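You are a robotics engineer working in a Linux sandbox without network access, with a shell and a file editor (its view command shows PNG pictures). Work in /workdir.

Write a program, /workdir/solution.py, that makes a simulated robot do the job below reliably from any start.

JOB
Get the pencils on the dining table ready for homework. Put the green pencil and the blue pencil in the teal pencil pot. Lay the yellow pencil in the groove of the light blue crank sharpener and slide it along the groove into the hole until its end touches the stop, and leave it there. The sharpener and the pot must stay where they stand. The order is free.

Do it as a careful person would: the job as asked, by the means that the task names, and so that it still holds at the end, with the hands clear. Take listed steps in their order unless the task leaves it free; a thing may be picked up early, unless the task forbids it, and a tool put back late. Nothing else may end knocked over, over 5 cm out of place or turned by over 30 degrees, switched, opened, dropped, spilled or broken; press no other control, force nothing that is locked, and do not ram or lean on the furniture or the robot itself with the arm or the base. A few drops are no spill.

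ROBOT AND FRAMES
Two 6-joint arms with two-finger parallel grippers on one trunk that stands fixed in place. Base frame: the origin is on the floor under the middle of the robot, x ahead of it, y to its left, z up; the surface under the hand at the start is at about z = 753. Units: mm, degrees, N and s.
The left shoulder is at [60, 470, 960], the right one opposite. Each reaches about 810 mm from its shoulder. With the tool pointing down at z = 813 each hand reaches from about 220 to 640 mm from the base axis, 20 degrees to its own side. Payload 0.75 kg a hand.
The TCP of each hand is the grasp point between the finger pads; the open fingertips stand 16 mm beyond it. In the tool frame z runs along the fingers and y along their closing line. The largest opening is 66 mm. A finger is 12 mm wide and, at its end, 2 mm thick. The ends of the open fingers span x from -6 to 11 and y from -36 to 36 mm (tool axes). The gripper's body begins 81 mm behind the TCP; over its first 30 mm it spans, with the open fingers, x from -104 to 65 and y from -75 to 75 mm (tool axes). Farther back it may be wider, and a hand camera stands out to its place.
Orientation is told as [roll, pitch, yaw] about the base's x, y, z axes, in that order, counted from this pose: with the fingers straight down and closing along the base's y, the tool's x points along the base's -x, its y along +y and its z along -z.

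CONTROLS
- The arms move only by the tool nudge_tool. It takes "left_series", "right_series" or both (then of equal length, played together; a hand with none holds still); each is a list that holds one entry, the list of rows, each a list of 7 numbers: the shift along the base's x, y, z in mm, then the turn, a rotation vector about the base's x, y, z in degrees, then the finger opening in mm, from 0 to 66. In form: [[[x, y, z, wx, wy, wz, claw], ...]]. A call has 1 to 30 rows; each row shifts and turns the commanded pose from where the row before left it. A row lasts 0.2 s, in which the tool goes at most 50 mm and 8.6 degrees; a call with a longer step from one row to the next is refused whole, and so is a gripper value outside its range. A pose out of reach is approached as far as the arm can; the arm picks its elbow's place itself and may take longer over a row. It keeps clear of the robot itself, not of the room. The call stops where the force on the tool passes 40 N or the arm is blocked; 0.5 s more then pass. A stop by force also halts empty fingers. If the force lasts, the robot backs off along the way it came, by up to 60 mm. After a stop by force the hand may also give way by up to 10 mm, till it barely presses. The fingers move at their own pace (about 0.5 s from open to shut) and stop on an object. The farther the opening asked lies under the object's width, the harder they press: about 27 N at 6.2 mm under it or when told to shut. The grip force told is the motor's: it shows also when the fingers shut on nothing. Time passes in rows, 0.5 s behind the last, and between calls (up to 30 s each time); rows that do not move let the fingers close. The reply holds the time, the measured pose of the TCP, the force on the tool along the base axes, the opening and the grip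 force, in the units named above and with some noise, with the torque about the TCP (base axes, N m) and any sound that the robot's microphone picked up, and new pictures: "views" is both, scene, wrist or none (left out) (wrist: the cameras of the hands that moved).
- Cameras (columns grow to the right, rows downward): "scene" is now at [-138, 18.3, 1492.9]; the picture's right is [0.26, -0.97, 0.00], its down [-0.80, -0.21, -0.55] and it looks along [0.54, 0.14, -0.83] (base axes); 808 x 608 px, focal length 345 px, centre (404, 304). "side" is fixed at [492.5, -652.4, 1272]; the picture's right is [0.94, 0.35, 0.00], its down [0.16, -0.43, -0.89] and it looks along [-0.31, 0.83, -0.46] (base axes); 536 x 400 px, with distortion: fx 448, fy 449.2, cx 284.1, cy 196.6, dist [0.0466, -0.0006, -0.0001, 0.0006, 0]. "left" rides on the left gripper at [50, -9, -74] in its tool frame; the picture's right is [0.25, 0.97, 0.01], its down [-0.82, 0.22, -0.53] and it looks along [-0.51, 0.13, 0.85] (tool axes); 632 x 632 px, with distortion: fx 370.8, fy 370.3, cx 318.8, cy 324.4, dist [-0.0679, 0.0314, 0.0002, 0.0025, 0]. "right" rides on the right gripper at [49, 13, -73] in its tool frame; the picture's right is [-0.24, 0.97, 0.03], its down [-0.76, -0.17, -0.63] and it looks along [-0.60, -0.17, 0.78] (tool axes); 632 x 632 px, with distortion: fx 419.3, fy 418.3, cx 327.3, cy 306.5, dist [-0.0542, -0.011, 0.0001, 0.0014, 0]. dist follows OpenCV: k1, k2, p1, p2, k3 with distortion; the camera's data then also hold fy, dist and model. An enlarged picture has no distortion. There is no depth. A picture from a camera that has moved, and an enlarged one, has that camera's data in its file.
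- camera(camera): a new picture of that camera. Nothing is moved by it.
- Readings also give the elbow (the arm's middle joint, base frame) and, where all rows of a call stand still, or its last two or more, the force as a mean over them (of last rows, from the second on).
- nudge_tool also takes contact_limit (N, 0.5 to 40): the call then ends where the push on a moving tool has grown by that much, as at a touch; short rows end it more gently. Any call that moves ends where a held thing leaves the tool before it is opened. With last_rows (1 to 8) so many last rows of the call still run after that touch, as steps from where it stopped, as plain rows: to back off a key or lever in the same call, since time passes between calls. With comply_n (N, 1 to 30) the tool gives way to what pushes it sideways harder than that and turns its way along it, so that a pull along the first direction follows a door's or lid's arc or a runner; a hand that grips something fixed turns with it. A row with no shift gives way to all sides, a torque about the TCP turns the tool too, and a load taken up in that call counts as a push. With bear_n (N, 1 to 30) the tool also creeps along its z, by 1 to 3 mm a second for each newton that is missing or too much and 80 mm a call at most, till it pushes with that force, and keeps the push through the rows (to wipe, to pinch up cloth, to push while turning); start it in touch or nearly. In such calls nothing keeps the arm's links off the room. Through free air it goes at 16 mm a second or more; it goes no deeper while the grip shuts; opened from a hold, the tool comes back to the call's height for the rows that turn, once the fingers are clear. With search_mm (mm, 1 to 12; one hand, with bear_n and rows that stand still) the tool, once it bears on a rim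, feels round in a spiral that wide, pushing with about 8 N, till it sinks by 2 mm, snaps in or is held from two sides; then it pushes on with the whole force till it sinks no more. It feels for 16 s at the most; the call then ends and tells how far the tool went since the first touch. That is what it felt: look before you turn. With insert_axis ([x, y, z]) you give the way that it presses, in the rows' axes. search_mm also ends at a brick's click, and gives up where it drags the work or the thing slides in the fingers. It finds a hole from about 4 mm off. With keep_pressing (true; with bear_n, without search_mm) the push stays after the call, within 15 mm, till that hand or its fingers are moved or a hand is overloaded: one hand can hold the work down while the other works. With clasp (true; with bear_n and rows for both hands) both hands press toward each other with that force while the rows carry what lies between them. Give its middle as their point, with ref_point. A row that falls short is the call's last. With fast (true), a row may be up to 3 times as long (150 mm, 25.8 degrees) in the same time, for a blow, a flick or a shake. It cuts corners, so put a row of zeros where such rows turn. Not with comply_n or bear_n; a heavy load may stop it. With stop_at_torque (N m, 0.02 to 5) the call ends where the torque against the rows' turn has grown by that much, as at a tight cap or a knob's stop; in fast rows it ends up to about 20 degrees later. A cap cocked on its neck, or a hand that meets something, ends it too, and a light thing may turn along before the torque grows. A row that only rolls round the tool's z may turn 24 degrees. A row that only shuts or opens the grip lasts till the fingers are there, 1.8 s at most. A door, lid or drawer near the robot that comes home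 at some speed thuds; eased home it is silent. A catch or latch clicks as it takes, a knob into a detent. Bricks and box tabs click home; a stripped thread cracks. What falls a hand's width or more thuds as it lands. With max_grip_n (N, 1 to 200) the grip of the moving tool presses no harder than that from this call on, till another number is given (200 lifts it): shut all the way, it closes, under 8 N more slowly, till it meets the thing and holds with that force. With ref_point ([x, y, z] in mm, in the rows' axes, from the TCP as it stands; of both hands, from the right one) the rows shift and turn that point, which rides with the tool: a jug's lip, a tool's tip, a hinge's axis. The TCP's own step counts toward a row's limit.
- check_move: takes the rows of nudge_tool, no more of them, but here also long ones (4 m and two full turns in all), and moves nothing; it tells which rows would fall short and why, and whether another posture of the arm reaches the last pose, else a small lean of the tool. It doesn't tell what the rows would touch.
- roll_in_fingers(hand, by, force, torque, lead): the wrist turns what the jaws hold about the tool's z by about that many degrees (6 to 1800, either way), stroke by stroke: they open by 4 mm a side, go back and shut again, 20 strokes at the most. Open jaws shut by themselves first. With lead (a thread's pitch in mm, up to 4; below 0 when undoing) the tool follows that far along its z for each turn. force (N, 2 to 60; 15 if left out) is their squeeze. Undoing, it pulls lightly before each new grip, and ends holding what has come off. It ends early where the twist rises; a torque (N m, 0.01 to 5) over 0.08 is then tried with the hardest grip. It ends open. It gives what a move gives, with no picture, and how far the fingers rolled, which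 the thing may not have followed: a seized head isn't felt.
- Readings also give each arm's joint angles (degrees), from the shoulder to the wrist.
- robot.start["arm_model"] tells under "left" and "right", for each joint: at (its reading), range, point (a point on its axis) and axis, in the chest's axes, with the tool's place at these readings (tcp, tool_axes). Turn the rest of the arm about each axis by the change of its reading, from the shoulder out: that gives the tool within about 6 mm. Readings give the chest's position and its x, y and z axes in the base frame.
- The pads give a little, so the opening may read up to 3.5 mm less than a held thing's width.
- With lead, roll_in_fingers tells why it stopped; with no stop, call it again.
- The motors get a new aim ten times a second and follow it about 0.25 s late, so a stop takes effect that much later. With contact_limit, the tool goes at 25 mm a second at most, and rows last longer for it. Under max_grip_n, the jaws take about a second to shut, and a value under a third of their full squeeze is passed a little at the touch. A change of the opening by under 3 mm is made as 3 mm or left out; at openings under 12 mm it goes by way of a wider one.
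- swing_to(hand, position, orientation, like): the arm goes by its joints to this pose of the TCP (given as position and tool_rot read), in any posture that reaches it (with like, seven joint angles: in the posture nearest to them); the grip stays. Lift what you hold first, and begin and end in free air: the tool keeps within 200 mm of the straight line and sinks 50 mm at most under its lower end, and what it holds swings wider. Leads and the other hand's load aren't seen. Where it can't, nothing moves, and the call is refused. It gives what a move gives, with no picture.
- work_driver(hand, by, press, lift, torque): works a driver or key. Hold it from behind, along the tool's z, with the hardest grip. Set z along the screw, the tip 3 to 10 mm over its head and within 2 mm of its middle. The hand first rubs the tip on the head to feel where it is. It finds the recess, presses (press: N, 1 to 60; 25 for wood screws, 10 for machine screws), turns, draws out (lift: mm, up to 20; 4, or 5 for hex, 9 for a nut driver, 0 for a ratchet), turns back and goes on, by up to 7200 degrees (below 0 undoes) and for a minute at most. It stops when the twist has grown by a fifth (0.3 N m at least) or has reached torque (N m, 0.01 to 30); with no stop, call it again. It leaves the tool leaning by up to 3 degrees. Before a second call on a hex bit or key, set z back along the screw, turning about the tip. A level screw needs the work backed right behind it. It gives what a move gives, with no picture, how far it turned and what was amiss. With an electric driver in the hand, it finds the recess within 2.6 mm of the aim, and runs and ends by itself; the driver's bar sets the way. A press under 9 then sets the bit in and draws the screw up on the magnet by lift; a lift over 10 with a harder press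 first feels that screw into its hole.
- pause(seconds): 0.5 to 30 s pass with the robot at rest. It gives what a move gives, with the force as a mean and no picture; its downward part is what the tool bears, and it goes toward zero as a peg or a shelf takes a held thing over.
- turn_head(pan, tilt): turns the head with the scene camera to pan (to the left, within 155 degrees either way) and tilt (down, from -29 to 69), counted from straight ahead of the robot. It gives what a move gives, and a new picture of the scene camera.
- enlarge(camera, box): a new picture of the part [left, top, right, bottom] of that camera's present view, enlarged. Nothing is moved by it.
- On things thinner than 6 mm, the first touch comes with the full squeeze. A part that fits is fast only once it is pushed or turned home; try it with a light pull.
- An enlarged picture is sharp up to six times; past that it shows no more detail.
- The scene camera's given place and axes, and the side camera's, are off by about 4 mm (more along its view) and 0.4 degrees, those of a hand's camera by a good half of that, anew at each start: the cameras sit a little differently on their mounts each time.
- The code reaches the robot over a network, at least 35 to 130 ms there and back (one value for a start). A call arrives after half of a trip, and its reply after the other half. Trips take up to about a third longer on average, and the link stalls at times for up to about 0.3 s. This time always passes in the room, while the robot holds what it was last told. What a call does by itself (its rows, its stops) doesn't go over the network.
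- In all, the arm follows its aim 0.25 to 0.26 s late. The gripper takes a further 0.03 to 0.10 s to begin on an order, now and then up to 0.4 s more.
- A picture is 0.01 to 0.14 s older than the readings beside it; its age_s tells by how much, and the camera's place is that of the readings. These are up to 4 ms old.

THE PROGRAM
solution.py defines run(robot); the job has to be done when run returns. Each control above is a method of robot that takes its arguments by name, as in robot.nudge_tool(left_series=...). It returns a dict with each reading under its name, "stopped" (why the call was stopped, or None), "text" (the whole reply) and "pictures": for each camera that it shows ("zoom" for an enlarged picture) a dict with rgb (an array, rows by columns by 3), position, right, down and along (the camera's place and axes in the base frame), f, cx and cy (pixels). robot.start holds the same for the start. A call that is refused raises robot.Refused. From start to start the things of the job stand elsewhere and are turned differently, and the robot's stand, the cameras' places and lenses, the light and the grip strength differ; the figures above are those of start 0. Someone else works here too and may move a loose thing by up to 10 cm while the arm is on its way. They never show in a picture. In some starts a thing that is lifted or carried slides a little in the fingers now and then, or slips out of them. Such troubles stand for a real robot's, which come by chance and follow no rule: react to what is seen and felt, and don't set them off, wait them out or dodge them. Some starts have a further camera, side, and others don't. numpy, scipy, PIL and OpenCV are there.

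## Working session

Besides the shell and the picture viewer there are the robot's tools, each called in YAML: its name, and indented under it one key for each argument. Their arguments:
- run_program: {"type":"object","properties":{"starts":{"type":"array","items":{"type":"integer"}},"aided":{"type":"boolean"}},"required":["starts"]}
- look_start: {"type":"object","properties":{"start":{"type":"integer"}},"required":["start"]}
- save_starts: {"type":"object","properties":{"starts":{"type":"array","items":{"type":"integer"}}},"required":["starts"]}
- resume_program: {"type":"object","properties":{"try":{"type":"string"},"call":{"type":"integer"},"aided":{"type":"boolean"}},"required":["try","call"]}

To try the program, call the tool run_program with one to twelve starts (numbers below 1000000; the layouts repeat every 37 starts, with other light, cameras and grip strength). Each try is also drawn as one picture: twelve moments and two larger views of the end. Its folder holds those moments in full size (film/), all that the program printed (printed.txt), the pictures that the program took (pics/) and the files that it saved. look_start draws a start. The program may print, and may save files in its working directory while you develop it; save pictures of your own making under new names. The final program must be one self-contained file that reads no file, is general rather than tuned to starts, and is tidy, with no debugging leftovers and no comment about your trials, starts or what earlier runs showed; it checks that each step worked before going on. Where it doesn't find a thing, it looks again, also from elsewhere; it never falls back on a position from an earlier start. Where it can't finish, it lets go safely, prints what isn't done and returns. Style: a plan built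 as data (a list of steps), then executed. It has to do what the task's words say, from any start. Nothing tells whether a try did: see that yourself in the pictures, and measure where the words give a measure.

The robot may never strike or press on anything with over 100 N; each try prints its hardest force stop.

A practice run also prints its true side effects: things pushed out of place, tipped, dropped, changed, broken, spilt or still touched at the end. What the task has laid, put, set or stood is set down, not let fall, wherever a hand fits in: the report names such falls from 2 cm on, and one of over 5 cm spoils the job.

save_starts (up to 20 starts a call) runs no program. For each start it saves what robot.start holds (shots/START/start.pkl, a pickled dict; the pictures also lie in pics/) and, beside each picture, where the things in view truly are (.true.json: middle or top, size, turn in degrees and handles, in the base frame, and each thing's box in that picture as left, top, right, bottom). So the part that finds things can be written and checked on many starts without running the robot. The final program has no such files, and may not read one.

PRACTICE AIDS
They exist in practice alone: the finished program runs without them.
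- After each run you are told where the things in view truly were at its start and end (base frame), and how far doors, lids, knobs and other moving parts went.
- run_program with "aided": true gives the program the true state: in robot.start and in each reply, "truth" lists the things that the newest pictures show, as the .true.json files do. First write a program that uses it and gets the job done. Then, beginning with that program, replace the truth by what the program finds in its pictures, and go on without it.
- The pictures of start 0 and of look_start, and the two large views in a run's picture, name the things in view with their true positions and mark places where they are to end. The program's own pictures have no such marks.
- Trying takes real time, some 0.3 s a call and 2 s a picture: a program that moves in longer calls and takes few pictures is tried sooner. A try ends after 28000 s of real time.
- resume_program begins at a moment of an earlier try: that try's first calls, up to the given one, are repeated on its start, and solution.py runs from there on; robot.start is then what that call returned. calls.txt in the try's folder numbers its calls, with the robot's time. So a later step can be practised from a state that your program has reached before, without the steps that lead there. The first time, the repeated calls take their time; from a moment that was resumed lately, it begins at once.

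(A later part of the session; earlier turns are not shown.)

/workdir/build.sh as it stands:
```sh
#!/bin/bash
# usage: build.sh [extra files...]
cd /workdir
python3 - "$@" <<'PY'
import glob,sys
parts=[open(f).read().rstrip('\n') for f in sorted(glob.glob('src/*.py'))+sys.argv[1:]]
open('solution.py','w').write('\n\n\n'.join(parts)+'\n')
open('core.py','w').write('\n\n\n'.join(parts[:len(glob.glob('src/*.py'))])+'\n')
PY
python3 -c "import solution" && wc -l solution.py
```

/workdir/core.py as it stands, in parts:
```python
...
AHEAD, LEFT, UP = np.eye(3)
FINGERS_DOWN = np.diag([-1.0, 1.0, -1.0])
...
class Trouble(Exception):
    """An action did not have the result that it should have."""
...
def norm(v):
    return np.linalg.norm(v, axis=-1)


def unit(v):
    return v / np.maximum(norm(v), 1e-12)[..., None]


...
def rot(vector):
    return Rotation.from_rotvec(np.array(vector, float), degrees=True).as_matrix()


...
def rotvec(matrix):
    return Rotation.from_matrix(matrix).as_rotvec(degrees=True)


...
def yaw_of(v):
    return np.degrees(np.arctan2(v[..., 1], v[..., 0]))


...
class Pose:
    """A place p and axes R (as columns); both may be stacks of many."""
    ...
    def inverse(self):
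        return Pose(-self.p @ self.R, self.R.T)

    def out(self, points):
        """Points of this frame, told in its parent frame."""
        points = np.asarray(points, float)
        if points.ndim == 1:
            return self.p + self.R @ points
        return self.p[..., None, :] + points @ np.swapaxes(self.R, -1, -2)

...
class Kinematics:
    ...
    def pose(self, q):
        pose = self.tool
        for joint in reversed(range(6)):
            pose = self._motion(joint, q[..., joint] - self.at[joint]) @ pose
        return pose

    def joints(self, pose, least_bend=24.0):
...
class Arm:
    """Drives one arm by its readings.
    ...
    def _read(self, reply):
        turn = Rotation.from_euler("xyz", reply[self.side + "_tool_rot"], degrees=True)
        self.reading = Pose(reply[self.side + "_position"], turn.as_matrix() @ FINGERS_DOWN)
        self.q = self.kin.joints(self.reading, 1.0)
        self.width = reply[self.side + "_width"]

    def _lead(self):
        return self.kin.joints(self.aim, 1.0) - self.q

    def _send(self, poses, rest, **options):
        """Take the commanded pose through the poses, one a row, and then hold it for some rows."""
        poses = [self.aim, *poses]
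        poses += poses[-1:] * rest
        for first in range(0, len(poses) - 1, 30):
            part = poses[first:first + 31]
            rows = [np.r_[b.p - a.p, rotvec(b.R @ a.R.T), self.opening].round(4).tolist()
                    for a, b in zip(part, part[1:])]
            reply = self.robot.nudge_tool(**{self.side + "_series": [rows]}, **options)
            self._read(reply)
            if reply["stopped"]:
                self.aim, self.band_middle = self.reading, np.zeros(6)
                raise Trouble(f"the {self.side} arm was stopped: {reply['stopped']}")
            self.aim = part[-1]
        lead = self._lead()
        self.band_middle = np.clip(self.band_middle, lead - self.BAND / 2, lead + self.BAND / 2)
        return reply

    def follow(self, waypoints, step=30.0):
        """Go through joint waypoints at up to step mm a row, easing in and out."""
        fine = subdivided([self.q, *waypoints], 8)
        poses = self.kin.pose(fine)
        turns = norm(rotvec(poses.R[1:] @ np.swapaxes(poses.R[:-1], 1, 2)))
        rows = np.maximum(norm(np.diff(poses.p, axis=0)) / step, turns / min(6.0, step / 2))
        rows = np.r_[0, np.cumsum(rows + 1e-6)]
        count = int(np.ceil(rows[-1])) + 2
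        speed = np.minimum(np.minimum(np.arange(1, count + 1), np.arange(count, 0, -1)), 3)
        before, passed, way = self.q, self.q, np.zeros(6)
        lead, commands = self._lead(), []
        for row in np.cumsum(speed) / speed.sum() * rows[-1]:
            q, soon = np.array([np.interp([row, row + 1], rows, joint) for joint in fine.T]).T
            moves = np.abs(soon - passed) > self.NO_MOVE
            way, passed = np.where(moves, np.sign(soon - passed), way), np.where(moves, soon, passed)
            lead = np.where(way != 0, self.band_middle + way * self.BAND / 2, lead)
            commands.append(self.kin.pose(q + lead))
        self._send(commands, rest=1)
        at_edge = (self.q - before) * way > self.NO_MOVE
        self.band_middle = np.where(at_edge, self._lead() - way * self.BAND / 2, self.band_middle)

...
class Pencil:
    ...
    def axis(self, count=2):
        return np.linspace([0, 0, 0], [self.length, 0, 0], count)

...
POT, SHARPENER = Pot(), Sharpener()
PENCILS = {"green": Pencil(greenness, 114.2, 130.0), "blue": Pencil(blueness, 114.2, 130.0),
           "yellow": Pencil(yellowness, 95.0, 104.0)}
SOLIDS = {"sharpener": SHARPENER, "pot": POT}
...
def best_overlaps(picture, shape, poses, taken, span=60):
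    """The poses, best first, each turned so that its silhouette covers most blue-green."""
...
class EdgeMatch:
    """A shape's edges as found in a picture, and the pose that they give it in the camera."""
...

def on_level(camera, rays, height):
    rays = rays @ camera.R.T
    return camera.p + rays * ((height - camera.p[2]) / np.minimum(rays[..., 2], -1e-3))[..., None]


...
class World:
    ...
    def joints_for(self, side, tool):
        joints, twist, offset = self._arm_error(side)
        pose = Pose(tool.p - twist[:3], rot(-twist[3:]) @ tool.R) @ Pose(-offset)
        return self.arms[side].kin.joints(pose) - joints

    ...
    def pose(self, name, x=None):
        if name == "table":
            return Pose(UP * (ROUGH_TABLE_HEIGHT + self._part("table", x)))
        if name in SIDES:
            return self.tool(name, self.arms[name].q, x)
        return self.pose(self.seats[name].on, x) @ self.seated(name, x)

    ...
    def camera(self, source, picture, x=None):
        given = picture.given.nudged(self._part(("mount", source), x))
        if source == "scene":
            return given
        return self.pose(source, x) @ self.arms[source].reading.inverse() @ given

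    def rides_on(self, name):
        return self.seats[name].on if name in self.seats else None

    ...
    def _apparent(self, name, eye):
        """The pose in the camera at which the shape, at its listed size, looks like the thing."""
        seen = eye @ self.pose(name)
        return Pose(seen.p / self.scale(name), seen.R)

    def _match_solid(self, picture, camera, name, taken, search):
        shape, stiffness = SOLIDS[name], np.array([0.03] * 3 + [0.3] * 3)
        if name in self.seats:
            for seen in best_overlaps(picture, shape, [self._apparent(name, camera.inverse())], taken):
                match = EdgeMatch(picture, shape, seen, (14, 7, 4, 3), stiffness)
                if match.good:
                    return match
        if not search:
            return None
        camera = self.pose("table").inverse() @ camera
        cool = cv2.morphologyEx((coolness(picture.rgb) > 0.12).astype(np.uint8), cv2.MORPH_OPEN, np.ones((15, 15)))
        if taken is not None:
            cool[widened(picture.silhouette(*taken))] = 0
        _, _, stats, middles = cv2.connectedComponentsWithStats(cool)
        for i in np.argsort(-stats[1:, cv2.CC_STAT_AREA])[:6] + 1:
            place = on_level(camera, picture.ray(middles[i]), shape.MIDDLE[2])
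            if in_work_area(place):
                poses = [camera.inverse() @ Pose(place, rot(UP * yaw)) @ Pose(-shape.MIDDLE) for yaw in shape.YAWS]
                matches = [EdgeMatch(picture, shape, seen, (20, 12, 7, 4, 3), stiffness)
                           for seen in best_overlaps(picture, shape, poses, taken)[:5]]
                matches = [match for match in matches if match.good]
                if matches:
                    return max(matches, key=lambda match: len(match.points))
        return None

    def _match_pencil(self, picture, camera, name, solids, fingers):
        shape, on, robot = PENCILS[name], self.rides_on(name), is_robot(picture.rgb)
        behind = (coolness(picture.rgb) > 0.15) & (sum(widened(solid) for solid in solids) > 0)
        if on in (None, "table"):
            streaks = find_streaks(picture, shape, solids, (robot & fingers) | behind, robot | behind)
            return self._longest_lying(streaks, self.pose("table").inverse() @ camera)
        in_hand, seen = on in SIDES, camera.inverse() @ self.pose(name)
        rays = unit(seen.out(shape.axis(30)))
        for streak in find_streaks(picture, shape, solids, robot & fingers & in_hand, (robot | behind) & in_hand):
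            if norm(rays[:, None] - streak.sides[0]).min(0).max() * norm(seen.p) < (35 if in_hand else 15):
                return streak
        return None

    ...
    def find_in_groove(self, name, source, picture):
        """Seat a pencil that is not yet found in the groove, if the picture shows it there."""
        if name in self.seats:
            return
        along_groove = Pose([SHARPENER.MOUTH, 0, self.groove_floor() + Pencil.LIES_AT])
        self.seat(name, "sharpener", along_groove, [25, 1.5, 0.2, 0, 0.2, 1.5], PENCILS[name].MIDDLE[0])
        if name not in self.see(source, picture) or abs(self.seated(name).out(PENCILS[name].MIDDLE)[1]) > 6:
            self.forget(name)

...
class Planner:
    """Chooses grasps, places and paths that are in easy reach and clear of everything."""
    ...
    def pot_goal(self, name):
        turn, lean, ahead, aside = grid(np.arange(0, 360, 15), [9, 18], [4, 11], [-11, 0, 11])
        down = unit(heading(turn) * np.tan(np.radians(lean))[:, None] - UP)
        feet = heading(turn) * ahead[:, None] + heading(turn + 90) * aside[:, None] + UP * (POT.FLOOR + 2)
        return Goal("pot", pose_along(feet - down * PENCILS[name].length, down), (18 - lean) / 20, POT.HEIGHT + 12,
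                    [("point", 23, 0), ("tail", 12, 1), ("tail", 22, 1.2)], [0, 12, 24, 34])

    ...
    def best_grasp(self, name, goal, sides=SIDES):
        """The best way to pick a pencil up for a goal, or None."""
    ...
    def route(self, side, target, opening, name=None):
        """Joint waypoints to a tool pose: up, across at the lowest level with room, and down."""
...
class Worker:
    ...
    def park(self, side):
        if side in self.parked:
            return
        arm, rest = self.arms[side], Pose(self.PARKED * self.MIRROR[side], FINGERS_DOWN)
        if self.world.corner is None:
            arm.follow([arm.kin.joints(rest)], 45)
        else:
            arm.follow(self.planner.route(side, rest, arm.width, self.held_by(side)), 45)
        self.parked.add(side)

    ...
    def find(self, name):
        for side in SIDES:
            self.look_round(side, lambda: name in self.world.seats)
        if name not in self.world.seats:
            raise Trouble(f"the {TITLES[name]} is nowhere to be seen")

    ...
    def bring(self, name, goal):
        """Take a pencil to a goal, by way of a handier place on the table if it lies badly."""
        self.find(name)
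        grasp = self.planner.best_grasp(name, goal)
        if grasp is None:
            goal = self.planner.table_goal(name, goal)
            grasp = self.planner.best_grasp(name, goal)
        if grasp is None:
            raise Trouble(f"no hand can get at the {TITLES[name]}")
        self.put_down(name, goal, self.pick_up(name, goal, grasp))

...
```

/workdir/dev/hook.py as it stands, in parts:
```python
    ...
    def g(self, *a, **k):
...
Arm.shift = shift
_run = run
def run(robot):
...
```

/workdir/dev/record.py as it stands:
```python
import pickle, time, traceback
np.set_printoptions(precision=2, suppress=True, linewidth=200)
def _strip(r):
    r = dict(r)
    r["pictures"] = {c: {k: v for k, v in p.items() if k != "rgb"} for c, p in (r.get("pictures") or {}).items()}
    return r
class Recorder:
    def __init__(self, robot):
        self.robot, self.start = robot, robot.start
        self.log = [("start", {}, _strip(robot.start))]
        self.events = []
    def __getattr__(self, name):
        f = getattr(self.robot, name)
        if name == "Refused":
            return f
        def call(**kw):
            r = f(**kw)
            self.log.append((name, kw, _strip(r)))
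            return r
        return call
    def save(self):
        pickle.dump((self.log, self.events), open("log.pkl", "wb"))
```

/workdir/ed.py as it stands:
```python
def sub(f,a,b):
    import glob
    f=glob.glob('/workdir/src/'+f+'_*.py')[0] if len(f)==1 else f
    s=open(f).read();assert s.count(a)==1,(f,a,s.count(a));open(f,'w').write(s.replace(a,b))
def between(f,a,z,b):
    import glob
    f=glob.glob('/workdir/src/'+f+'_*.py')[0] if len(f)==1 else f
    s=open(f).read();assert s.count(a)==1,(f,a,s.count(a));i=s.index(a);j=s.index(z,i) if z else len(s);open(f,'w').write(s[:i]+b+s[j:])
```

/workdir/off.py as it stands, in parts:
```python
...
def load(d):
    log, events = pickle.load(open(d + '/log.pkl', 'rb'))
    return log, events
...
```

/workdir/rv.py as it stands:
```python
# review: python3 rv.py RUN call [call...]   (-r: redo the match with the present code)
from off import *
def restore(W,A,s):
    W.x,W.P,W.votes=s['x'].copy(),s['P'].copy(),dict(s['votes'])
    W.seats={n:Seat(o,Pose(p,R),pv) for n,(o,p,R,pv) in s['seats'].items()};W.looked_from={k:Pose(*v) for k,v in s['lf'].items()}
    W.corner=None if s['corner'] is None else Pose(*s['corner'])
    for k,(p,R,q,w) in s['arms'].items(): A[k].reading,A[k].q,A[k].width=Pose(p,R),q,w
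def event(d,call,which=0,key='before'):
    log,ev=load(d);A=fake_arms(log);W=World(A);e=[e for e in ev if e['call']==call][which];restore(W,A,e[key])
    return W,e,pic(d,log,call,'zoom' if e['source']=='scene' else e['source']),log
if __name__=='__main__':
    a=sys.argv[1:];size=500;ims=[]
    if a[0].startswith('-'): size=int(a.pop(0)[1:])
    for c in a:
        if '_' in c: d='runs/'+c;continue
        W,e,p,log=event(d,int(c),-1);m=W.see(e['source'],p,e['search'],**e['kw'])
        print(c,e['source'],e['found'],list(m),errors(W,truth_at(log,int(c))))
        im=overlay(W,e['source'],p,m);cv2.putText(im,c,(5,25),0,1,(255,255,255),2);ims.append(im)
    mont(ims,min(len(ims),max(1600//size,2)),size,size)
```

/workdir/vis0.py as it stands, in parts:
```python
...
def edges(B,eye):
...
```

```bash
cd /workdir && head -c 5000 runs/010_start3/trace.txt; echo ......; cat runs/010_start3/printed.txt | head -40; head -20 runs/010_start3/calls.txt | cut -c1-200; nproc
```

```text
0  see left l tipz 268.0 w 66.0
0  see right r tipz 266.7 w 66.0
0 survey
4  see scene SP 
5  see scene sp 
6  see scene s 
6  see scene s 
6  see scene s 
6  see scene s 
6  see scene spGBY 
7  see scene gb 
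8  see scene pgb 
9  see scene sy 
9  -> {'green': 'table', 'blue': 'table', 'yellow': 'table'}
9 pick_up green pot right tail [12. -0.  0. -0.] o20
9 let_go
10 survey
12  see scene sp 
13  see scene sp 
14  see scene s 
14  see scene s 
14  see scene s 
14  see scene s 
14  see scene spGBY 
15  see scene gb 
16  see scene pgb 
17  see scene sy 
17  -> {'green': 'table', 'blue': 'table', 'yellow': 'table'}
17 pick_up green pot right tail [12. -0.  0. -0.] o20
17 let_go
18 survey
20  see scene sp 
21  see scene sp 
22  see scene s 
22  see scene s 
22  see scene s 
22  see scene s 
22  see scene spGBY 
23  see scene gb 
24  see scene pgb 
25  see scene sy 
25  -> {'green': 'table', 'blue': 'table', 'yellow': 'table'}
25 pick_up green pot right tail [12. -0.  0. -0.] o20
25 let_go
26 survey
28  see scene sp 
29  see scene sp 
30  see scene s 
30  see scene s 
30  see scene s 
30  see scene s 
30  see scene spGBY 
31  see scene gb 
32  see scene pgb 
33  see scene sy 
33  -> {'green': 'table', 'blue': 'table', 'yellow': 'table'}
33 pick_up green pot right tail [12. -0.  0. -0.] o20
33 let_go
34 survey
36  see scene sp 
37  see scene sp 
38  see scene s 
38  see scene s 
38  see scene s 
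38  see scene s 
38  see scene spGBY 
39  see scene gb 
40  see scene pgb 
41  see scene sy 
41  -> {'green': 'table', 'blue': 'table', 'yellow': 'table'}
41 pick_up blue pot right point [23. -0.  0. 12.] o20
44  see right rpgby tipz 163.4 w 66.0
45  see scene spgby 
47  see right b tipz 44.0 w 19.8 b [110.4   2.2  41.8]
49  see right b tipz 27.0 w 19.8 b [106.5  -2.6  24.7]
50   shift [  0.4  -2.6 -15.8] [  1.6   2.5 -11.1]
51  see right b tipz 15.8 w 19.8 b [104.   -4.7  13.7]
51 lower_to right
52   shift [-1.2 -5.4 -9.5] [-1.2 -5.5 -9.6]
53   shift [ 0.1 -0.1 -6.1] [ 0.3 -0.6 -5.1]
54   shift [-0.2  0.4 -1. ] [0. 0. 0.]
55   shift [-0.2  0.4 -1. ] [0. 0. 0.]
56   shift [-0.2  0.4 -1. ] [0.  0.1 0. ]
56  -> tipz 0.9 w 20.1 b [107.    0.4  -1.1]
59  see right b tipz 19.9 w 6.2 b in hand [105.7  -0.   -1.1] pitch -12.1 yaw -0.3
59 put_down blue right pot
60  see scene spby 
63  see scene spy 
64  see right sb tipz 206.5 w 6.2 b in hand [105.9   0.   -1.3] pitch -11.5 yaw -0.6 ends [-22.4  15.  110.4] [ 15.6  26.8 234.1]
66  see right sb tipz 199.9 w 6.2 b in hand [106.   -0.1  -1.3] pitch -11.6 yaw -0.6 ends [-14.1   9.4 103.8] [ 24.7  19.2 227.5]
68  see right b tipz 169.7 w 6.2 b in hand [105.9  -0.1  -1.2] pitch -11.5 yaw -0.6 ends [-13.2   6.   73.6] [ 25.4  16.5 197.3]
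70  see right spb tipz 145.0 w 6.2 b in hand [105.9  -0.1  -0.8] pitch -11.3 yaw -0.6 ends [-10.7   7.2  49.2] [ 29.7  17.8 172.3]
71   shift [ -3.6   0.5 -29. ] [ -2.1  -3.2 -28.1]
72  see right pb tipz 115.4 w 6.2 b in hand [105.6  -0.1  -1. ] pitch -10.6 yaw -0.6 ends [-13.1   4.6  20.4] [ 29.  15. 143.]
72 lower_to right
73   shift [-2.   3.2 -7.2] [ -2.8   0.5 -13.1]
73  -> tipz 102.1 w 6.2 b in hand [105.6  -0.1  -1. ] pitch -10.6 yaw -0.6 ends [-16.5   3.8   7.5] [ 26.2  16.  129.7]
74  see right pb tipz 101.6 w 6.2 b in hand [105.7  -0.1  -1.1] pitch -10.4 yaw -0.7 ends [-16.6   3.5   7.1] [ 26.6  15.6 129.1]
76 survey
78  see scene sp 
79  see scene sp 
80  see scene s 
80  see scene s 
80  see scene s 
80  see scene spGY 
81  see scene g 
82  see scene sy 
82  -> {'green': 'table', 'blue': 'pot', 'yellow': 'table'}
82 pick_up yellow sharpener left tail [12. -0.  0. -5.] o20
84  see left lsy tipz 166.8 w 66.0
85  see scene spgy 
87  see left y tipz 48.2 w 20.1 y [10.9 -3.5 45.4]
89  see left y tipz 23.3 w 20.1 y [ 9.5  1.1 20.4]
90   shift [ -1.1  -2.5 -12.1] [  0.3  -0.9 -11.6]
91  see left y tipz 11.4 w 20.1 y [10.3  1.3  8.5]
91 lower_to left
92   shift [-1.3 -1.7 -6.7] [-1.6 -1.1 -6.8]
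93   shift [ 0.3 -0.5 -4.4] [ 0.  -0.5 -4.8]
93  -> tipz -0.2 w 20.1 y [12.  -0.3 -3.1]
96  see left y tipz 31.8 w 6.2 y in hand [11.8 -0.3 -2.9] pitch -5.0 yaw -0.2
96 put_down yellow left sharpener
97  see scene spgy 
100  see scene s 
101  see left spy tipz 79.9 w 6.2 y in hand [11.5 -0.3 -2.7] pitch -5.2 yaw -0.1 ends [-108.5   -2.4   83.6] [-4.5 -2.8 80.1]
103  see left spy tipz 67.9 w 6.2 y in hand [11.3 -0.2 -2.7] pitch -5.2 yaw -0.0 ends [-108.     1.1   71.2] [-4.   0.6 70.9]
104   shift [ 0.3 -0.9 -5.9] [ 0.7 -0.5 -4.6]
105  see left spy tipz 63.2 w 6.2 y in hand [11.2 -0.2 -2.8] pitch -5.2 yaw -0.0 ends [-107.1    0.6   66.5] [-3.1  0.2 66.4]
105 lower_to left
106   shift [-0.5 -0.4 -8. ] [ 0.5 -0.5 -6.5]
107   shift [-1.   0.1 -6.9] [-0.4  0.2 -6. ]
108   shift [-0.6 -0.1 -1. ] [-0.1 -0.1 -0.4]
108  -> tipz 50.4 w 6.2 y in hand [11.2 -0.2 -2.8] pitch -5.2 yaw -0.0 ends [-107.2    0.1   53.6] [-3.2 -0.1 53.8]
109  see left y tipz 50.4 w 6.2 y in hand [11.1 -0.2 -2.8] pitch -5.3 yaw -0.0 ends [-107.1   -0.    53.5] [-3.1 -0.2 54.2]
111 survey
114  s......
put the green pencil in the pot
  row 16 steps farther than a row can; nothing moved
put the green pencil in the pot
  row 16 steps farther than a row can; nothing moved
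put the green pencil in the pot
  row 16 steps farther than a row can; nothing moved
put the green pencil in the pot
  row 16 steps farther than a row can; nothing moved
put the blue pencil in the pot
lay the yellow pencil in the groove
lay the yellow pencil in the groove
lay the yellow pencil in the groove
lay the yellow pencil in the groove
put the green pencil in the pot
  row 16 steps farther than a row can; nothing moved
put the green pencil in the pot
  row 16 steps farther than a row can; nothing moved
put the green pencil in the pot
  row 16 steps farther than a row can; nothing moved
put the green pencil in the pot
  row 16 steps farther than a row can; nothing moved
lay the yellow pencil in the groove
lay the yellow pencil in the groove
  no hand can get at the yellow pencil
lay the yellow pencil in the groove
  no hand can get at the yellow pencil
lay the yellow pencil in the groove
  no hand can get at the yellow pencil
put the green pencil in the pot
  row 16 steps farther than a row can; nothing moved
put the green pencil in the pot
  row 16 steps farther than a row can; nothing moved
put the green pencil in the pot
  row 16 steps farther than a row can; nothing moved
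put the green pencil in the pot
  row 16 steps farther than a row can; nothing moved
lay the yellow pencil in the groove
  no hand can get at the yellow pencil
lay the yellow pencil in the groove
lay the yellow pencil in the groove
1 2.3 s nudge_tool
2 5.5 s nudge_tool
3 6.6 s turn_head
4 6.7 s enlarge
5 7.2 s enlarge
6 7.5 s enlarge
7 8.2 s enlarge
8 8.5 s enlarge
9 8.9 s enlarge
10 11.2 s nudge_tool
11 12.6 s nudge_tool
12 12.7 s enlarge
13 12.8 s enlarge
14 13.1 s enlarge
15 13.9 s enlarge
16 14.2 s enlarge
17 14.5 s enlarge
18 16.9 s nudge_tool
19 18.3 s nudge_tool
20 18.3 s enlarge
2
```

View /workdir/runs/010_start3/film.png

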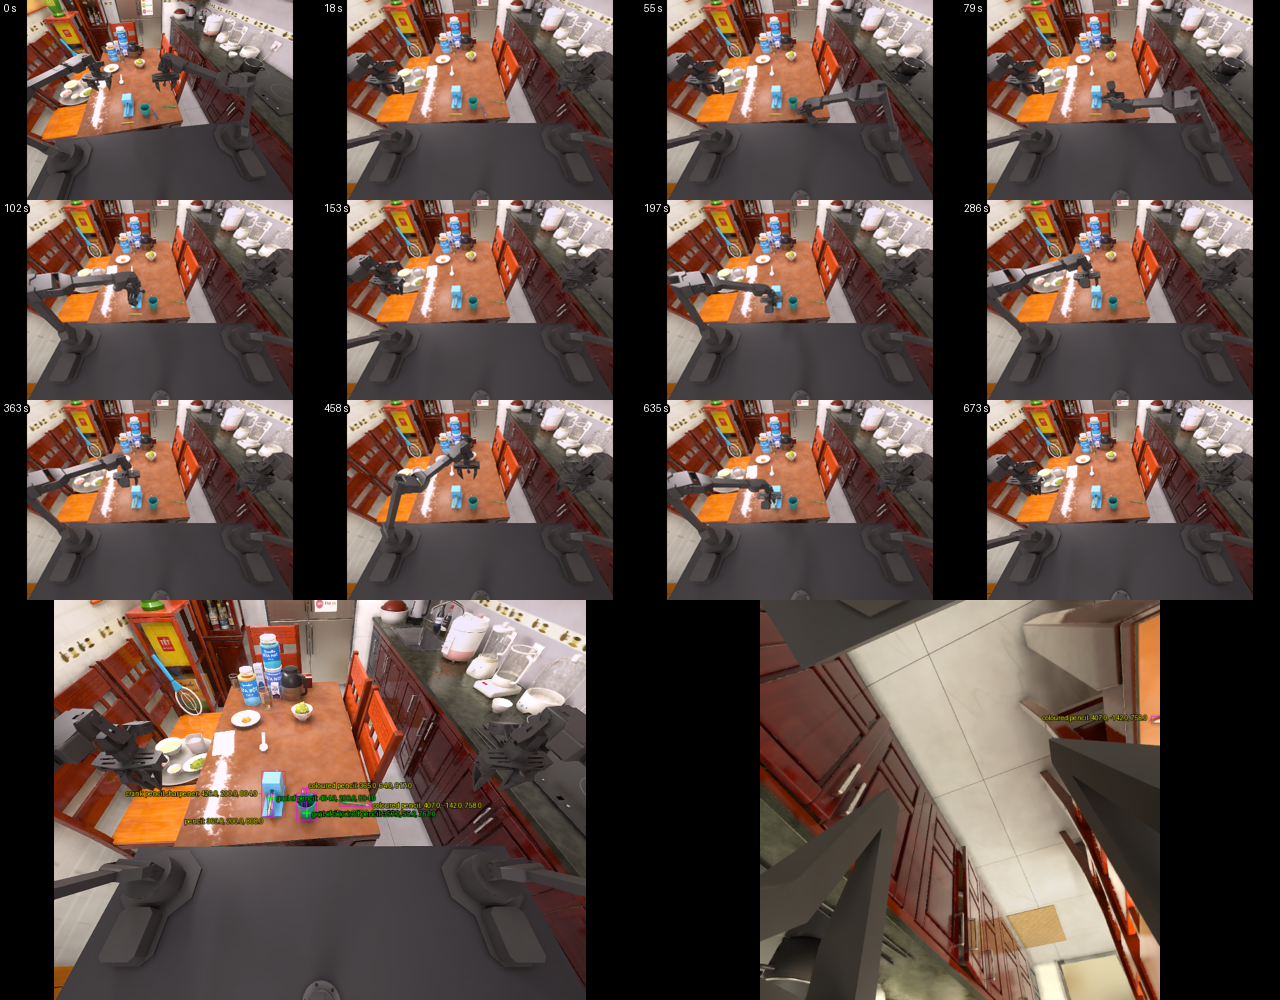

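```bash
cd /workdir && nproc && cat > t18.py <<'E'
from rv import *
W,e,p,log=event('runs/010_start3',9,-1,'after');P=Planner(W)
goal=P.pot_goal('green');g=P.best_grasp('green',goal);shape=PENCILS['green']
ast=W.pose('green')@shape.ends[g.end]@g.grip
print(W.arms['right'].kin.limits)
print(W.joints_for('right',ast),W.pose('green').p,yaw_of(W.pose('green').R[:,0]))
t=Pose(W.pose('green').out(shape.MIDDLE),ast.R)@Pose([15,0,-185])
print(W.arms['right'].q,W.joints_for('right',t))
for w in P.route('right',t,66): print(w)
E
python3 t18.py
```

```text
2
[[-175.  175.]
 [-104.   70.]
 [   2.  178.]
 [-175.  175.]
 [-105.  126.]
 [-175.  175.]]
[ 46.98  47.06  71.84  -0.04  61.13 -34.11] [417.89 -79.28 761.69] -98.94541091176781
[  4.45 -32.61 117.69   0.86  94.4    4.56] [ 42.05  23.18  79.53  -0.03  77.33 -39.04]
[  4.45 -32.61 117.69   0.86  94.4    4.56]
[  4.45 -32.61 117.69   0.86  94.4    4.56]
[ 42.05  22.55  57.45  -0.03 100.04 -39.06]
[ 42.05  21.77  63.29  -0.03  94.98 -39.05]
[ 42.05  21.52  68.26  -0.03  90.25 -39.05]
[ 42.05  21.71  72.56  -0.03  85.77 -39.05]
[ 42.05  22.27  76.3   -0.03  81.47 -39.05]
[ 42.05  23.18  79.53  -0.03  77.33 -39.04]
```

```bash
cd /workdir && cat >> t18.py <<'E'
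arm=W.arms['right']
# rebuild aim from the log
aim=Arm(types.SimpleNamespace(start=log[0][2]),'right').reading
for n,kw,r in log[:10]:
    for row in kw.get('right_series',[[]])[0]: aim=Pose(aim.p+row[:3],rot(row[3:6])@aim.R)
arm.aim=aim;print('lead',arm._lead())
class R:
    def nudge_tool(s,**kw):
        for r in kw['right_series'][0]: print(np.round(r,1),norm(np.array(r[:3])).round(1),norm(np.array(r[3:6])).round(1))
        raise SystemExit
arm.robot=R();arm.follow(P.route('right',t,66),40)
E
python3 t18.py | tail -25
```

```text
[ 42.05  21.52  68.26  -0.03  90.25 -39.05]
[ 42.05  21.71  72.56  -0.03  85.77 -39.05]
[ 42.05  22.27  76.3   -0.03  81.47 -39.05]
[ 42.05  23.18  79.53  -0.03  77.33 -39.04]
lead [ 1.44 -0.44  2.14 -0.86 -1.98  1.25]
[ 9.7 -0.7 11.6 -0.2  1.1  2.  66. ] 15.2 2.3
[12.5  7.7  5.6 -0.   0.   3.9 66. ] 15.7 3.9
[18.4 13.1  7.2 -0.   0.   5.8 66. ] 23.7 5.8
[17.9 15.   5.7 -0.   0.   5.8 66. ] 24.0 5.8
[16.5 19.1  4.3  0.6  0.2  5.9 66. ] 25.6 5.9
[16.1 18.5  2.8 -0.   0.   5.8 66. ] 24.7 5.8
[14.9 20.2  1.4 -0.   0.   5.8 66. ] 25.1 5.8
[13.4 21.8 -0.1 -0.   0.   5.8 66. ] 25.6 5.8
[11.8 23.2 -1.6 -0.   0.   5.8 66. ] 26.1 5.8
[10.  24.4 -3.  -0.   0.   5.8 66. ] 26.6 5.8
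[ 8.  25.5 -4.4 -0.   0.   5.8 66. ] 27.1 5.8
[ 5.9 26.4 -5.8 -0.   0.   5.8 66. ] 27.6 5.8
[ 3.7 27.  -7.1 -0.   0.   5.8 66. ] 28.2 5.8
[ 2.7 28.5 -8.5  0.3 -0.4  5.8 66. ] 29.9 5.9
[-5.4 21.2  0.3  0.7 -0.9  5.3 66. ] 21.9 5.5
[  2.    1.8 -55.9  -1.4   1.6   0.   66. ] 56.0 2.1
[ -0.7  -0.7 -38.9   0.    0.    0.   66. ] 38.9 0.0
[ -0.5  -0.4 -25.9   0.    0.    0.   66. ] 25.9 0.0
[ -0.4  -0.3 -12.9   0.    0.    0.   66. ] 12.9 0.0
[ 0.  0.  0.  0.  0.  0. 66.] 0.0 0.0
```

```bash
cd /workdir && cat t15.py t17.py && cat > e1.py <<'E'
from ed import *
between('b','    def _send(','        lead = self._lead()\n        self.band','''    def _send(self, poses, rest, **options):
        """Take the commanded pose through the poses, a row for each, and then hold it for some rows."""
        steps = []
        for a, b in zip([self.aim, *poses], poses):
            step = np.r_[b.p - a.p, rotvec(b.R @ a.R.T)]
            parts = int(max(norm(step[:3]) / 48, norm(step[3:]) / 8)) + 1
            steps += [step / parts] * parts
        rows = [np.r_[step, self.opening].round(4).tolist() for step in steps + [np.zeros(6)] * rest]
        for first in range(0, len(rows), 30):
            reply = self.robot.nudge_tool(**{self.side + "_series": [rows[first:first + 30]]}, **options)
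            self._read(reply)
            if reply["stopped"]:
                self.aim, self.band_middle = self.reading, np.zeros(6)
                raise Trouble(f"the {self.side} arm was stopped: {reply['stopped']}")
            for row in rows[first:first + 30]:
                self.aim = Pose(self.aim.p + row[:3], rot(row[3:6]) @ self.aim.R)
''')
sub('e','rays = unit(seen.out(shape.axis(30)))','rays = unit(seen.out(np.outer(np.arange(-40, shape.length + 40, 4), AHEAD)))')
sub('e','along_groove = Pose([SHARPENER.MOUTH, 0,','along_groove = Pose([SHARPENER.MOUTH - 12, 0,')
sub('e','''            for seen in best_overlaps(picture, shape, [self._apparent(name, camera.inverse())], taken):
                match = EdgeMatch(picture, shape, seen, (14, 7, 4, 3), stiffness)
                if match.good:
                    return match
''','''            expected = self._apparent(name, camera.inverse())
            match = best_match(picture, shape, [expected, *best_overlaps(picture, shape, [expected], taken)], 14)
            if match:
                return match
''')
sub('e','shape, stiffness = SOLIDS[name], np.array([0.03] * 3 + [0.3] * 3)','shape = SOLIDS[name]')
between('e','                matches = [EdgeMatch(picture, shape, seen, (20','        return None\n\n    def _match_pencil','''                match = best_match(picture, shape, best_overlaps(picture, shape, poses, taken)[:5], 20, 12)
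                if match:
                    return match
''')
sub('d','def on_level(','''def best_match(picture, shape, poses, *spans):
    """The good match, from any of the poses, that finds most of a solid's edges."""
    matches = [EdgeMatch(picture, shape, seen, (*spans, 7, 4, 3), np.repeat([0.03, 0.3], 3)) for seen in poses]
    return max((match for match in matches if match.good), key=lambda match: len(match.points), default=None)


def on_level(''')
sub('g','''        self.find(name)
        grasp = self''','''        self.find(name)
        if self.world.rides_on(name) == goal.on:
            return
        grasp = self''')
sub('g','''            arm.follow([arm.kin.joints(rest)], 45)
''','''            arm.swing_to(rest.p)
''')
sub('b','''    def follow(self''','''    def swing_to(self, point):
        self._read(self.robot.swing_to(hand=self.side, position=point.tolist(), orientation=[0, 0, 0]))
        self.aim = Pose(point, FINGERS_DOWN)

    def follow(self''')
E
python3 e1.py && sed -i 's/^_run = run/ROUNDS, TRIES = 1, 3\n_run = run/' dev/hook.py && ./build.sh dev/record.py dev/hook.py && grep -n -A12 "^111 survey" runs/010_start3/trace.txt
```

```text
from off import *
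import glob
def leads(d):
    log,_=load(d);A=fake_arms(log);R=[]
    for i,(name,kw,r) in enumerate(log):
        if name!='nudge_tool': continue
        s='left' if 'left_series' in kw else 'right';a=A[s];q0=a.q;rows=np.array(kw[s+'_series'][0]);qs=[a.kin.joints(a.aim,1.)]
        for w in rows:
            a.aim=Pose(a.aim.p+w[:3],rot(w[3:6])@a.aim.R);qs.append(a.kin.joints(a.aim,1.))
        a._read(r)
        if r['stopped']: a.aim=a.reading;continue
        qs=np.array(qs);dq=np.diff(qs,axis=0)
        if np.abs(rows[-1,:6]).sum()>0: continue
        mono=np.where((dq[-7:]>=-1e-4).all(0)&(dq[-7:].sum(0)>1),1,np.where((dq[-7:]<=1e-4).all(0)&(dq[-7:].sum(0)<-1),-1,0))*((a.q-q0)*np.sign(dq[-7:].sum(0))>.7)
        wr=a.reading.out(a.kin.wrist_in_tool)-a.kin.shoulder
        R.append(np.r_[s=='right',a._lead(),mono,a.q,norm(wr[:2]),norm((a.reading.p-a.kin.shoulder)[:2]),i,len(rows),np.abs(rows[:,3:6]).sum()])
    return np.array(R)
if __name__=='__main__':
    from plot import plot
    R=np.vstack([leads(d) for d in sys.argv[1:]]);ims=[]
    for j in range(6):
        ims.append(plot([(R[m,19],R[m,1+j],c) for sd,w,c in((0,1,(0,0,255)),(0,-1,(255,0,0)),(1,1,(0,160,255)),(1,-1,(200,200,0))) for m in [(R[:,0]==sd)&(R[:,7+j]==w)]],str(j)))
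    mont(ims,3,420,300,'my/p.png')
from t15 import *
runs=sys.argv[1:];rows=[];ys=[];js=[];meta=[]
N=len(runs)*12
for k,d in enumerate(runs):
    log,_=load(d);A=fake_arms(log)
    for r in leads(d):
        a=A[SIDES[int(r[0])]];q=r[13:19];P=a.kin.pose(q)
        Ji=np.array([a.kin.joints(Pose(P.p+t[:3],rot(t[3:])@P.R),1.)-a.kin.joints(P,1.) for t in np.eye(6)*.1]).T*10
        re=a.kin.upper*np.cos(np.radians(q[1]-a.kin.zero[1]));rw,rt=r[19],r[20]
        load_=[rw/500,rw/500,(rw-re)/300,0,(rt-rw)/100,0]
        for j in range(6):
            if r[7+j]==0: continue
            v=np.zeros(N+24);v[k*12+int(r[0])*6:][:6]=Ji[j];v[N+4*j:][:4]=[1,load_[j],r[7+j]/2,r[7+j]/2*abs(load_[j])]
            rows.append(v);ys.append(r[1+j]);js.append(j);meta.append([k,r[0],rw,r[21],r[22],r[23]])
X,y,js,meta=map(np.array,(rows,ys,js,meta));lam=np.r_[np.tile([.03]*3+[.1]*3,N//6),np.tile([1,.3,.01,.01],6)]
w=np.linalg.solve(X.T@X+np.diag(lam**2),X.T@y);res=y-X@w
print(w[:24].reshape(-1,6));print(w[N:].reshape(6,4))
for j in range(6):
    m=js==j;print(j,m.sum(),y[m].std().round(2),res[m].std().round(2),'autocorr',np.corrcoef(res[m][1:],res[m][:-1])[0,1].round(2))
m=(js==0)&(meta[:,0]==0)&(meta[:,1]==0)&(meta[:,2]<220);print(res[m])
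m=(js==1)&(meta[:,0]==0)&(meta[:,1]==0)&(meta[:,2]>300);print(np.c_[meta[m][:,3],meta[m][:,5],res[m]][:24].T)
1695 solution.py
134:111 survey
135-114  see scene sp 
136-115  see scene sp 
137-116  see scene s 
138-116  see scene s 
139-116  see scene s 
140-116  see scene spG 
141-117  see scene g 
142-117  -> {'green': 'table', 'blue': 'pot', 'yellow': None}
143-119  see left lsp tipz 219.3 w 66.0
144-119  see left lspy tipz 219.3 w 66.0 tail [-108.24    0.04   53.25] tip [-86.8 -56.9 220.1] sh [426.  199.4]
145-119 pick_up yellow sharpener left tail [12. -0.  0.  5.] o20
146-122  see left lspgy tipz 221.9 w 66.0 tail [-108.58    0.12   53.27] tip [-48.3   1.3 223. ] sh [425.8 199.7]
```

run_program:
  starts: [3]
  aided: true

```text
start 3: the program ran to its end; ended at 364 s after 221 calls; force stops 0; side effects: none; picture: runs/011_start3/film.png
truly, at the start (base frame, mm): coloured pencil middle [407.0, -142.0, 758.0], turned -99.0 degrees; pencil pot middle [357.0, 55.0, 802.0], turned -144.0 degrees; coloured pencil middle [332.0, -21.0, 758.0], turned -160.0 degrees; pencil middle [290.0, 195.0, 758.0], turned -90.0 degrees; sharpener bore top [404.0, 198.0, 804.0], turned -89.0 degrees; crank pencil sharpener middle [426.0, 199.0, 804.0], turned -89.0 degrees; sharpener crank middle [531.0, 202.0, 795.0], turned to -0.0 degrees (shut 0.0, open 360.0)
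truly, at the end (base frame, mm): coloured pencil middle [350.0, 34.0, 819.0], turned 102.0 degrees; pencil pot middle [362.0, 24.0, 802.0], turned -144.0 degrees; coloured pencil middle [333.0, -24.0, 758.0], turned -163.0 degrees; pencil middle [370.0, 197.0, 808.0], turned 1.0 degrees; sharpener bore top [404.0, 198.0, 804.0], turned -89.0 degrees; crank pencil sharpener middle [426.0, 199.0, 804.0], turned -89.0 degrees
truly, parts that move: sharpener crank turns from 0 (shut) to 360 (open) degrees: -0 at the start, -0 to -0 on the way, -0 at the end
put the green pencil in the pot
  something holds the right hand up
put the green pencil in the pot
put the blue pencil in the pot
  something holds the right hand up
put the blue pencil in the pot
  something holds the right hand up
put the blue pencil in the pot
  something holds the right hand up
lay the yellow pencil in the groove
slide the yellow pencil to the stop
  the left camera does not show the sharpener
slide the yellow pencil to the stop
  the left camera does not show the sharpener
slide the yellow pencil to the stop
  the left camera does not show the sharpener
Not done: put the blue pencil in the pot; slide the yellow pencil to the stop
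```

```bash
cd /workdir && grep -v "see scene" runs/011_start3/trace.txt | head -90; tail -1 runs/011_start3/trace.txt
```

```text
0  see left l tipz 268.0 w 66.0
0  see right r tipz 266.7 w 66.0
0 survey
9  -> {'green': 'table', 'blue': 'table', 'yellow': 'table'}
9 pick_up green pot right tail [12. -0.  0. -0.] o20
11  see right rspgb tipz 163.5 w 66.0
14  see right g tipz 38.4 w 19.8 g [16.6 -3.5 35.2]
16  see right g tipz 24.7 w 19.8 g [10.2  0.2 21.5]
17   shift [ -0.5  -1.7 -13.6] [  1.9   1.9 -10.2]
18  see right g tipz 14.5 w 19.8 g [ 7.7  1.6 11.2]
18 lower_to right
19   shift [-2.3 -4.  -8.6] [-2.3 -3.4 -8.9]
20   shift [ 0.1 -0.6 -5.4] [-1.5 -1.7 -4.5]
21   shift [ 1.6  1.  -0.9] [-0.1 -0.2 -1.3]
21  -> tipz -0.3 w 19.8 g [13.5 -1.5 -3.5]
24  see right g tipz 23.9 w 6.2 g in hand [13.   0.1 -3.3] pitch -1.8 yaw -0.1
24 put_down green right pot
28  see right g tipz 226.1 w 6.2 g in hand [13.1  0.  -3.3] pitch -1.6 yaw -0.0 ends [ 31.6 -11.8 244.3] [ -9.6 -10.5 121. ]
30  see right g tipz 205.8 w 6.2 g in hand [13.2  0.  -3.4] pitch -1.8 yaw 0.0 ends [ 27.8 -13.8 224.1] [-12.6 -13.5 100.6]
32  see right g tipz 178.9 w 6.2 g in hand [13.2  0.1 -3.4] pitch -2.0 yaw 0.1 ends [ 28.3  -7.2 197.2] [-12.9  -7.7  73.9]
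34  see right g tipz 153.2 w 6.2 g in hand [13.2  0.  -3.4] pitch -2.1 yaw 0.1 ends [ 28.2 -10.2 171.6] [-12.6 -10.   48.1]
35   shift [  1.3  -0.9 -28. ] [ -0.2  -2.3 -30.8]
36  see right pg tipz 122.9 w 6.2 g in hand [18.6  0.7 -4.7] pitch -30.7 yaw 3.9 ends [ 35.2 -11.7 143.7] [-60.   -4.   55.6]
36 lower_to right
37   shift [ 21.5  -3.2 -17.9] [ 20.7  -2.3 -12.2]
37 TROUBLE something holds the right hand up
37 TROUBLE something holds the right hand up
37 let_go
38 put_down green right table
41  see right g tipz 36.1 w 6.2 g in hand [17.9  0.6 -3.6] pitch -26.8 yaw 2.7
43  see right g tipz 17.6 w 6.2 g in hand [16.3  0.2 -3.4] pitch -27.5 yaw 1.2
44   shift [ 1.6 -0.  -8.6] [ 1.6 -0.8 -8.5]
45  see right g tipz 9.0 w 6.2 g in hand [17.4  0.3 -3.1] pitch -29.8 yaw 1.5
45 lower_to right
46   shift [-1.2  0.4 -8.2] [ 0.5  0.1 -6.9]
47   shift [-1.7  0.1 -6.6] [ 1.   0.8 -2.2]
47  -> tipz -0.1 w 6.2 g in hand [17.4  0.3 -3.1] pitch -29.8 yaw 1.5
48  see right g tipz -0.1 w 6.2 g in hand [16.6  0.2 -2.7] pitch -33.2 yaw 1.0
50 survey
57  -> {'green': 'table', 'blue': 'table', 'yellow': 'table'}
57 pick_up green pot right point [23. -0.  0. 12.] o20
60  see right rpgby tipz 160.1 w 66.0
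63  see right gb tipz 44.7 w 19.8 g [106.5  -3.1  42.5]
65  see right gb tipz 24.8 w 19.8 g [108.3  -0.2  22.5]
66   shift [  1.3  -0.1 -13.6] [  1.   -1.4 -12.4]
67  see right gb tipz 12.1 w 19.8 g [107.3   1.1   9.9] b [102.6  61.1   9.9]
67 lower_to right
68   shift [ 0.2  1.1 -7.2] [-0.5 -1.  -8.4]
69   shift [ 0.8  2.1 -3.5] [-0.7 -0.7 -4.4]
69  -> tipz -0.8 w 19.5 g [108.7   2.8  -3. ] b [104.4  62.4  -3. ]
72  see right gb tipz 27.2 w 6.2 g in hand [108.3  -0.1  -3. ] pitch -11.1 yaw 0.1
72 put_down green right pot
76  see right sg tipz 210.8 w 6.2 g in hand [108.4  -0.1  -2.9] pitch -11.1 yaw 0.1 ends [ -2.  -15.8 113.2] [-23.5  19.5 236.5]
78  see right sg tipz 197.5 w 6.2 g in hand [108.5  -0.1  -3.1] pitch -11.2 yaw 0.2 ends [ -3.8 -15.9  99.5] [-23.5  18.7 223.3]
80  see right sg tipz 174.6 w 6.2 g in hand [108.5  -0.1  -3.2] pitch -11.2 yaw 0.2 ends [ -1.4 -15.1  76.7] [-21.7  19.7 200.3]
82  see right g tipz 144.0 w 6.2 g in hand [108.5  -0.1  -3.2] pitch -11.2 yaw 0.2 ends [ -3.6 -15.1  46. ] [-23.7  19.5 169.7]
83   shift [ -0.4   0.2 -26.1] [  0.1  -0.4 -26. ]
84  see right g tipz 118.0 w 6.2 g in hand [108.6  -0.2  -3.2] pitch -11.2 yaw 0.2 ends [ -3.8 -16.7  20.2] [-23.7  19.1 143.6]
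84 lower_to right
85   shift [-0.3  1.2 -7.3] [ 0.2  0.3 -7.8]
86   shift [-0.5  0.8 -4.3] [-1.1  0.1 -6.4]
86  -> tipz 103.8 w 6.2 g in hand [108.6  -0.2  -3.2] pitch -11.2 yaw 0.2 ends [ -5.4 -16.8   6.1] [-24.6  19.5 129.5]
87  see right g tipz 103.8 w 6.2 g in hand [108.6  -0.   -3.3] pitch -11.2 yaw 0.0 ends [ -5.6 -16.9   6.1] [-24.4  19.6 129.4]
89 survey
95  -> {'green': 'pot', 'blue': 'table', 'yellow': 'table'}
95 pick_up blue pot right point [23. -0.  0. 24.] o20
98  see right rpby tipz 149.5 w 66.0
101  see right b tipz 45.6 w 20.5 b [108.8   4.5  44.3]
103  see right b tipz 22.3 w 20.5 b [106.1   4.2  21. ]
104   shift [ -1.4   2.2 -11.1] [ 0.2  0.1 -2.7]
105  see right b tipz 19.6 w 20.5 b [105.9   4.1  18.3]
105 lower_to right
106   shift [ -2.2   3.6 -11.7] [0. 0. 0.]
106 TROUBLE something holds the right hand up
106 TROUBLE something holds the right hand up
106 let_go
107 survey
114  -> {'green': 'pot', 'blue': 'table', 'yellow': 'table'}
114 pick_up blue pot right point [23. -0.  0. 24.] o20
117  see right rpby tipz 156.0 w 65.4
120  see right b tipz 43.9 w 19.8 b [112.7   9.3  42.6]
122  see right b tipz 23.8 w 19.8 b [105.5   5.4  22.5]
123   shift [ -2.4   3.2 -12.7] [-1.1  1.6 -6.9]
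124  see right b tipz 16.9 w 19.8 b [106.1   3.4  15.7]
124 lower_to right
125   shift [ -1.8   3.  -10.1] [0. 0. 0.]
125 TROUBLE something holds the right hand up
125 TROUBLE something holds the right hand up
125 let_go
126 survey
real 817 s
```

```bash
cd /workdir && cat > tr.py <<'E'
# truth changes over a run: python3 tr.py RUN
import pickle,sys,numpy as np
log,_=pickle.load(open('runs/'+sys.argv[1]+'/log.pkl','rb'));last={}
names=sys.argv[2].split(',') if len(sys.argv)>2 else ['pencil pot','crank pencil sharpener']
lo,hi=(int(sys.argv[3]),int(sys.argv[4])) if len(sys.argv)>3 else (0,1e9)
for i,(n,kw,r) in enumerate(log):
    if not lo<=i<=hi: continue
    for t in r.get('truth') or []:
        if t['name'] in names:
            v=(t['name'][:8],tuple(t['centre']),t['yaw'],tuple(t['foot_top_z']))
            if v not in last: print(i,*v);last[v]=1
E
python3 tr.py 011_start3; python3 tr.py 011_start3 "coloured pencil" 26 42; python3 rv.py -400 011_start3 27 28 30 32 34 36 103 105
```

```text
0 pencil p (357.0, 55.0, 802.0) -144.0 (754.0, 849.0)
0 crank pe (426.0, 199.0, 804.0) -89.0 (754.0, 854.0)
37 pencil p (366.0, 55.0, 803.0) -150.0 (753.0, 853.0)
38 pencil p (369.0, 56.0, 802.0) -156.0 (754.0, 849.0)
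40 pencil p (362.0, 24.0, 802.0) -144.0 (754.0, 849.0)
26 coloured (367.0, 45.0, 938.0) 178.0 (875.0, 1001.0)
26 coloured (332.0, -21.0, 758.0) -160.0 (754.0, 762.0)
29 coloured (364.0, 43.0, 917.0) 180.0 (854.0, 981.0)
31 coloured (364.0, 49.0, 890.0) -179.0 (827.0, 954.0)
33 coloured (364.0, 46.0, 865.0) -180.0 (802.0, 928.0)
35 coloured (364.0, 44.0, 834.0) -179.0 (771.0, 897.0)
37 coloured (383.0, 42.0, 822.0) -179.0 (759.0, 885.0)
38 coloured (384.0, 40.0, 842.0) -178.0 (779.0, 905.0)
40 coloured (359.0, -93.0, 780.0) -176.0 (754.0, 805.0)
40 coloured (333.0, -24.0, 758.0) -163.0 (754.0, 762.0)
42 coloured (355.0, -90.0, 769.0) -177.0 (754.0, 784.0)
27 scene ['sharpener', 'yellow'] ['sharpener', 'yellow'] s(0.7 -1.0 2.3 |0.1) p(0.4 -0.7 2.3) g(1.5 -1.7 1.0 |0.3) b(0.2 -0.5 1.6 |-0.6) y(0.9 -0.5 1.6 |0.1)
28 right ['green'] ['green'] s(0.6 -1.1 2.5 |0.2) p(0.3 -0.7 2.5) g(1.4 -1.8 1.2 |0.2) b(0.1 -0.5 1.9 |-0.6) y(0.8 -0.6 1.8 |0.1)
30 right ['green'] ['green'] s(0.4 -1.2 2.8 |0.2) p(0.2 -0.7 2.8) g(0.8 -2.4 2.1 |-0.4) b(0.0 -0.4 2.1 |-0.5) y(0.7 -0.7 2.1 |0.1)
32 right ['green'] ['green'] s(0.4 -1.2 2.8 |0.2) p(0.2 -0.7 2.8) g(0.9 -2.1 2.4 |-0.3) b(0.0 -0.4 2.1 |-0.5) y(0.7 -0.7 2.1 |0.1)
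34 right ['green'] ['green'] s(0.3 -1.2 2.9 |0.2) p(0.1 -0.7 2.9) g(0.9 -1.8 1.8 |-0.3) b(-0.1 -0.4 2.3 |-0.5) y(0.6 -0.8 2.2 |0.1)
36 right ['pot', 'green'] ['pot', 'green'] s(0.6 -1.1 3.0 |0.2) p(0.4 -0.6 3.0) g(-19.0 2.6 22.7 |-5.6) b(0.2 -0.3 2.4 |-0.5) y(1.0 -0.7 2.3 |0.1)
103 right ['blue'] ['blue'] s(0.4 -1.3 5.0 |0.2) p(0.0 -1.0 5.0) g(8.1 6.1 5.5 |47.7) b(0.1 -0.0 4.2 |-0.0) y(1.0 -1.2 4.2 |0.1)
105 right ['blue'] ['blue'] s(0.3 -1.4 5.0 |0.2) p(0.0 -1.0 5.0) g(8.1 6.1 5.5 |47.7) b(0.1 -0.0 4.3 |-0.0) y(1.0 -1.2 4.3 |0.1)
```

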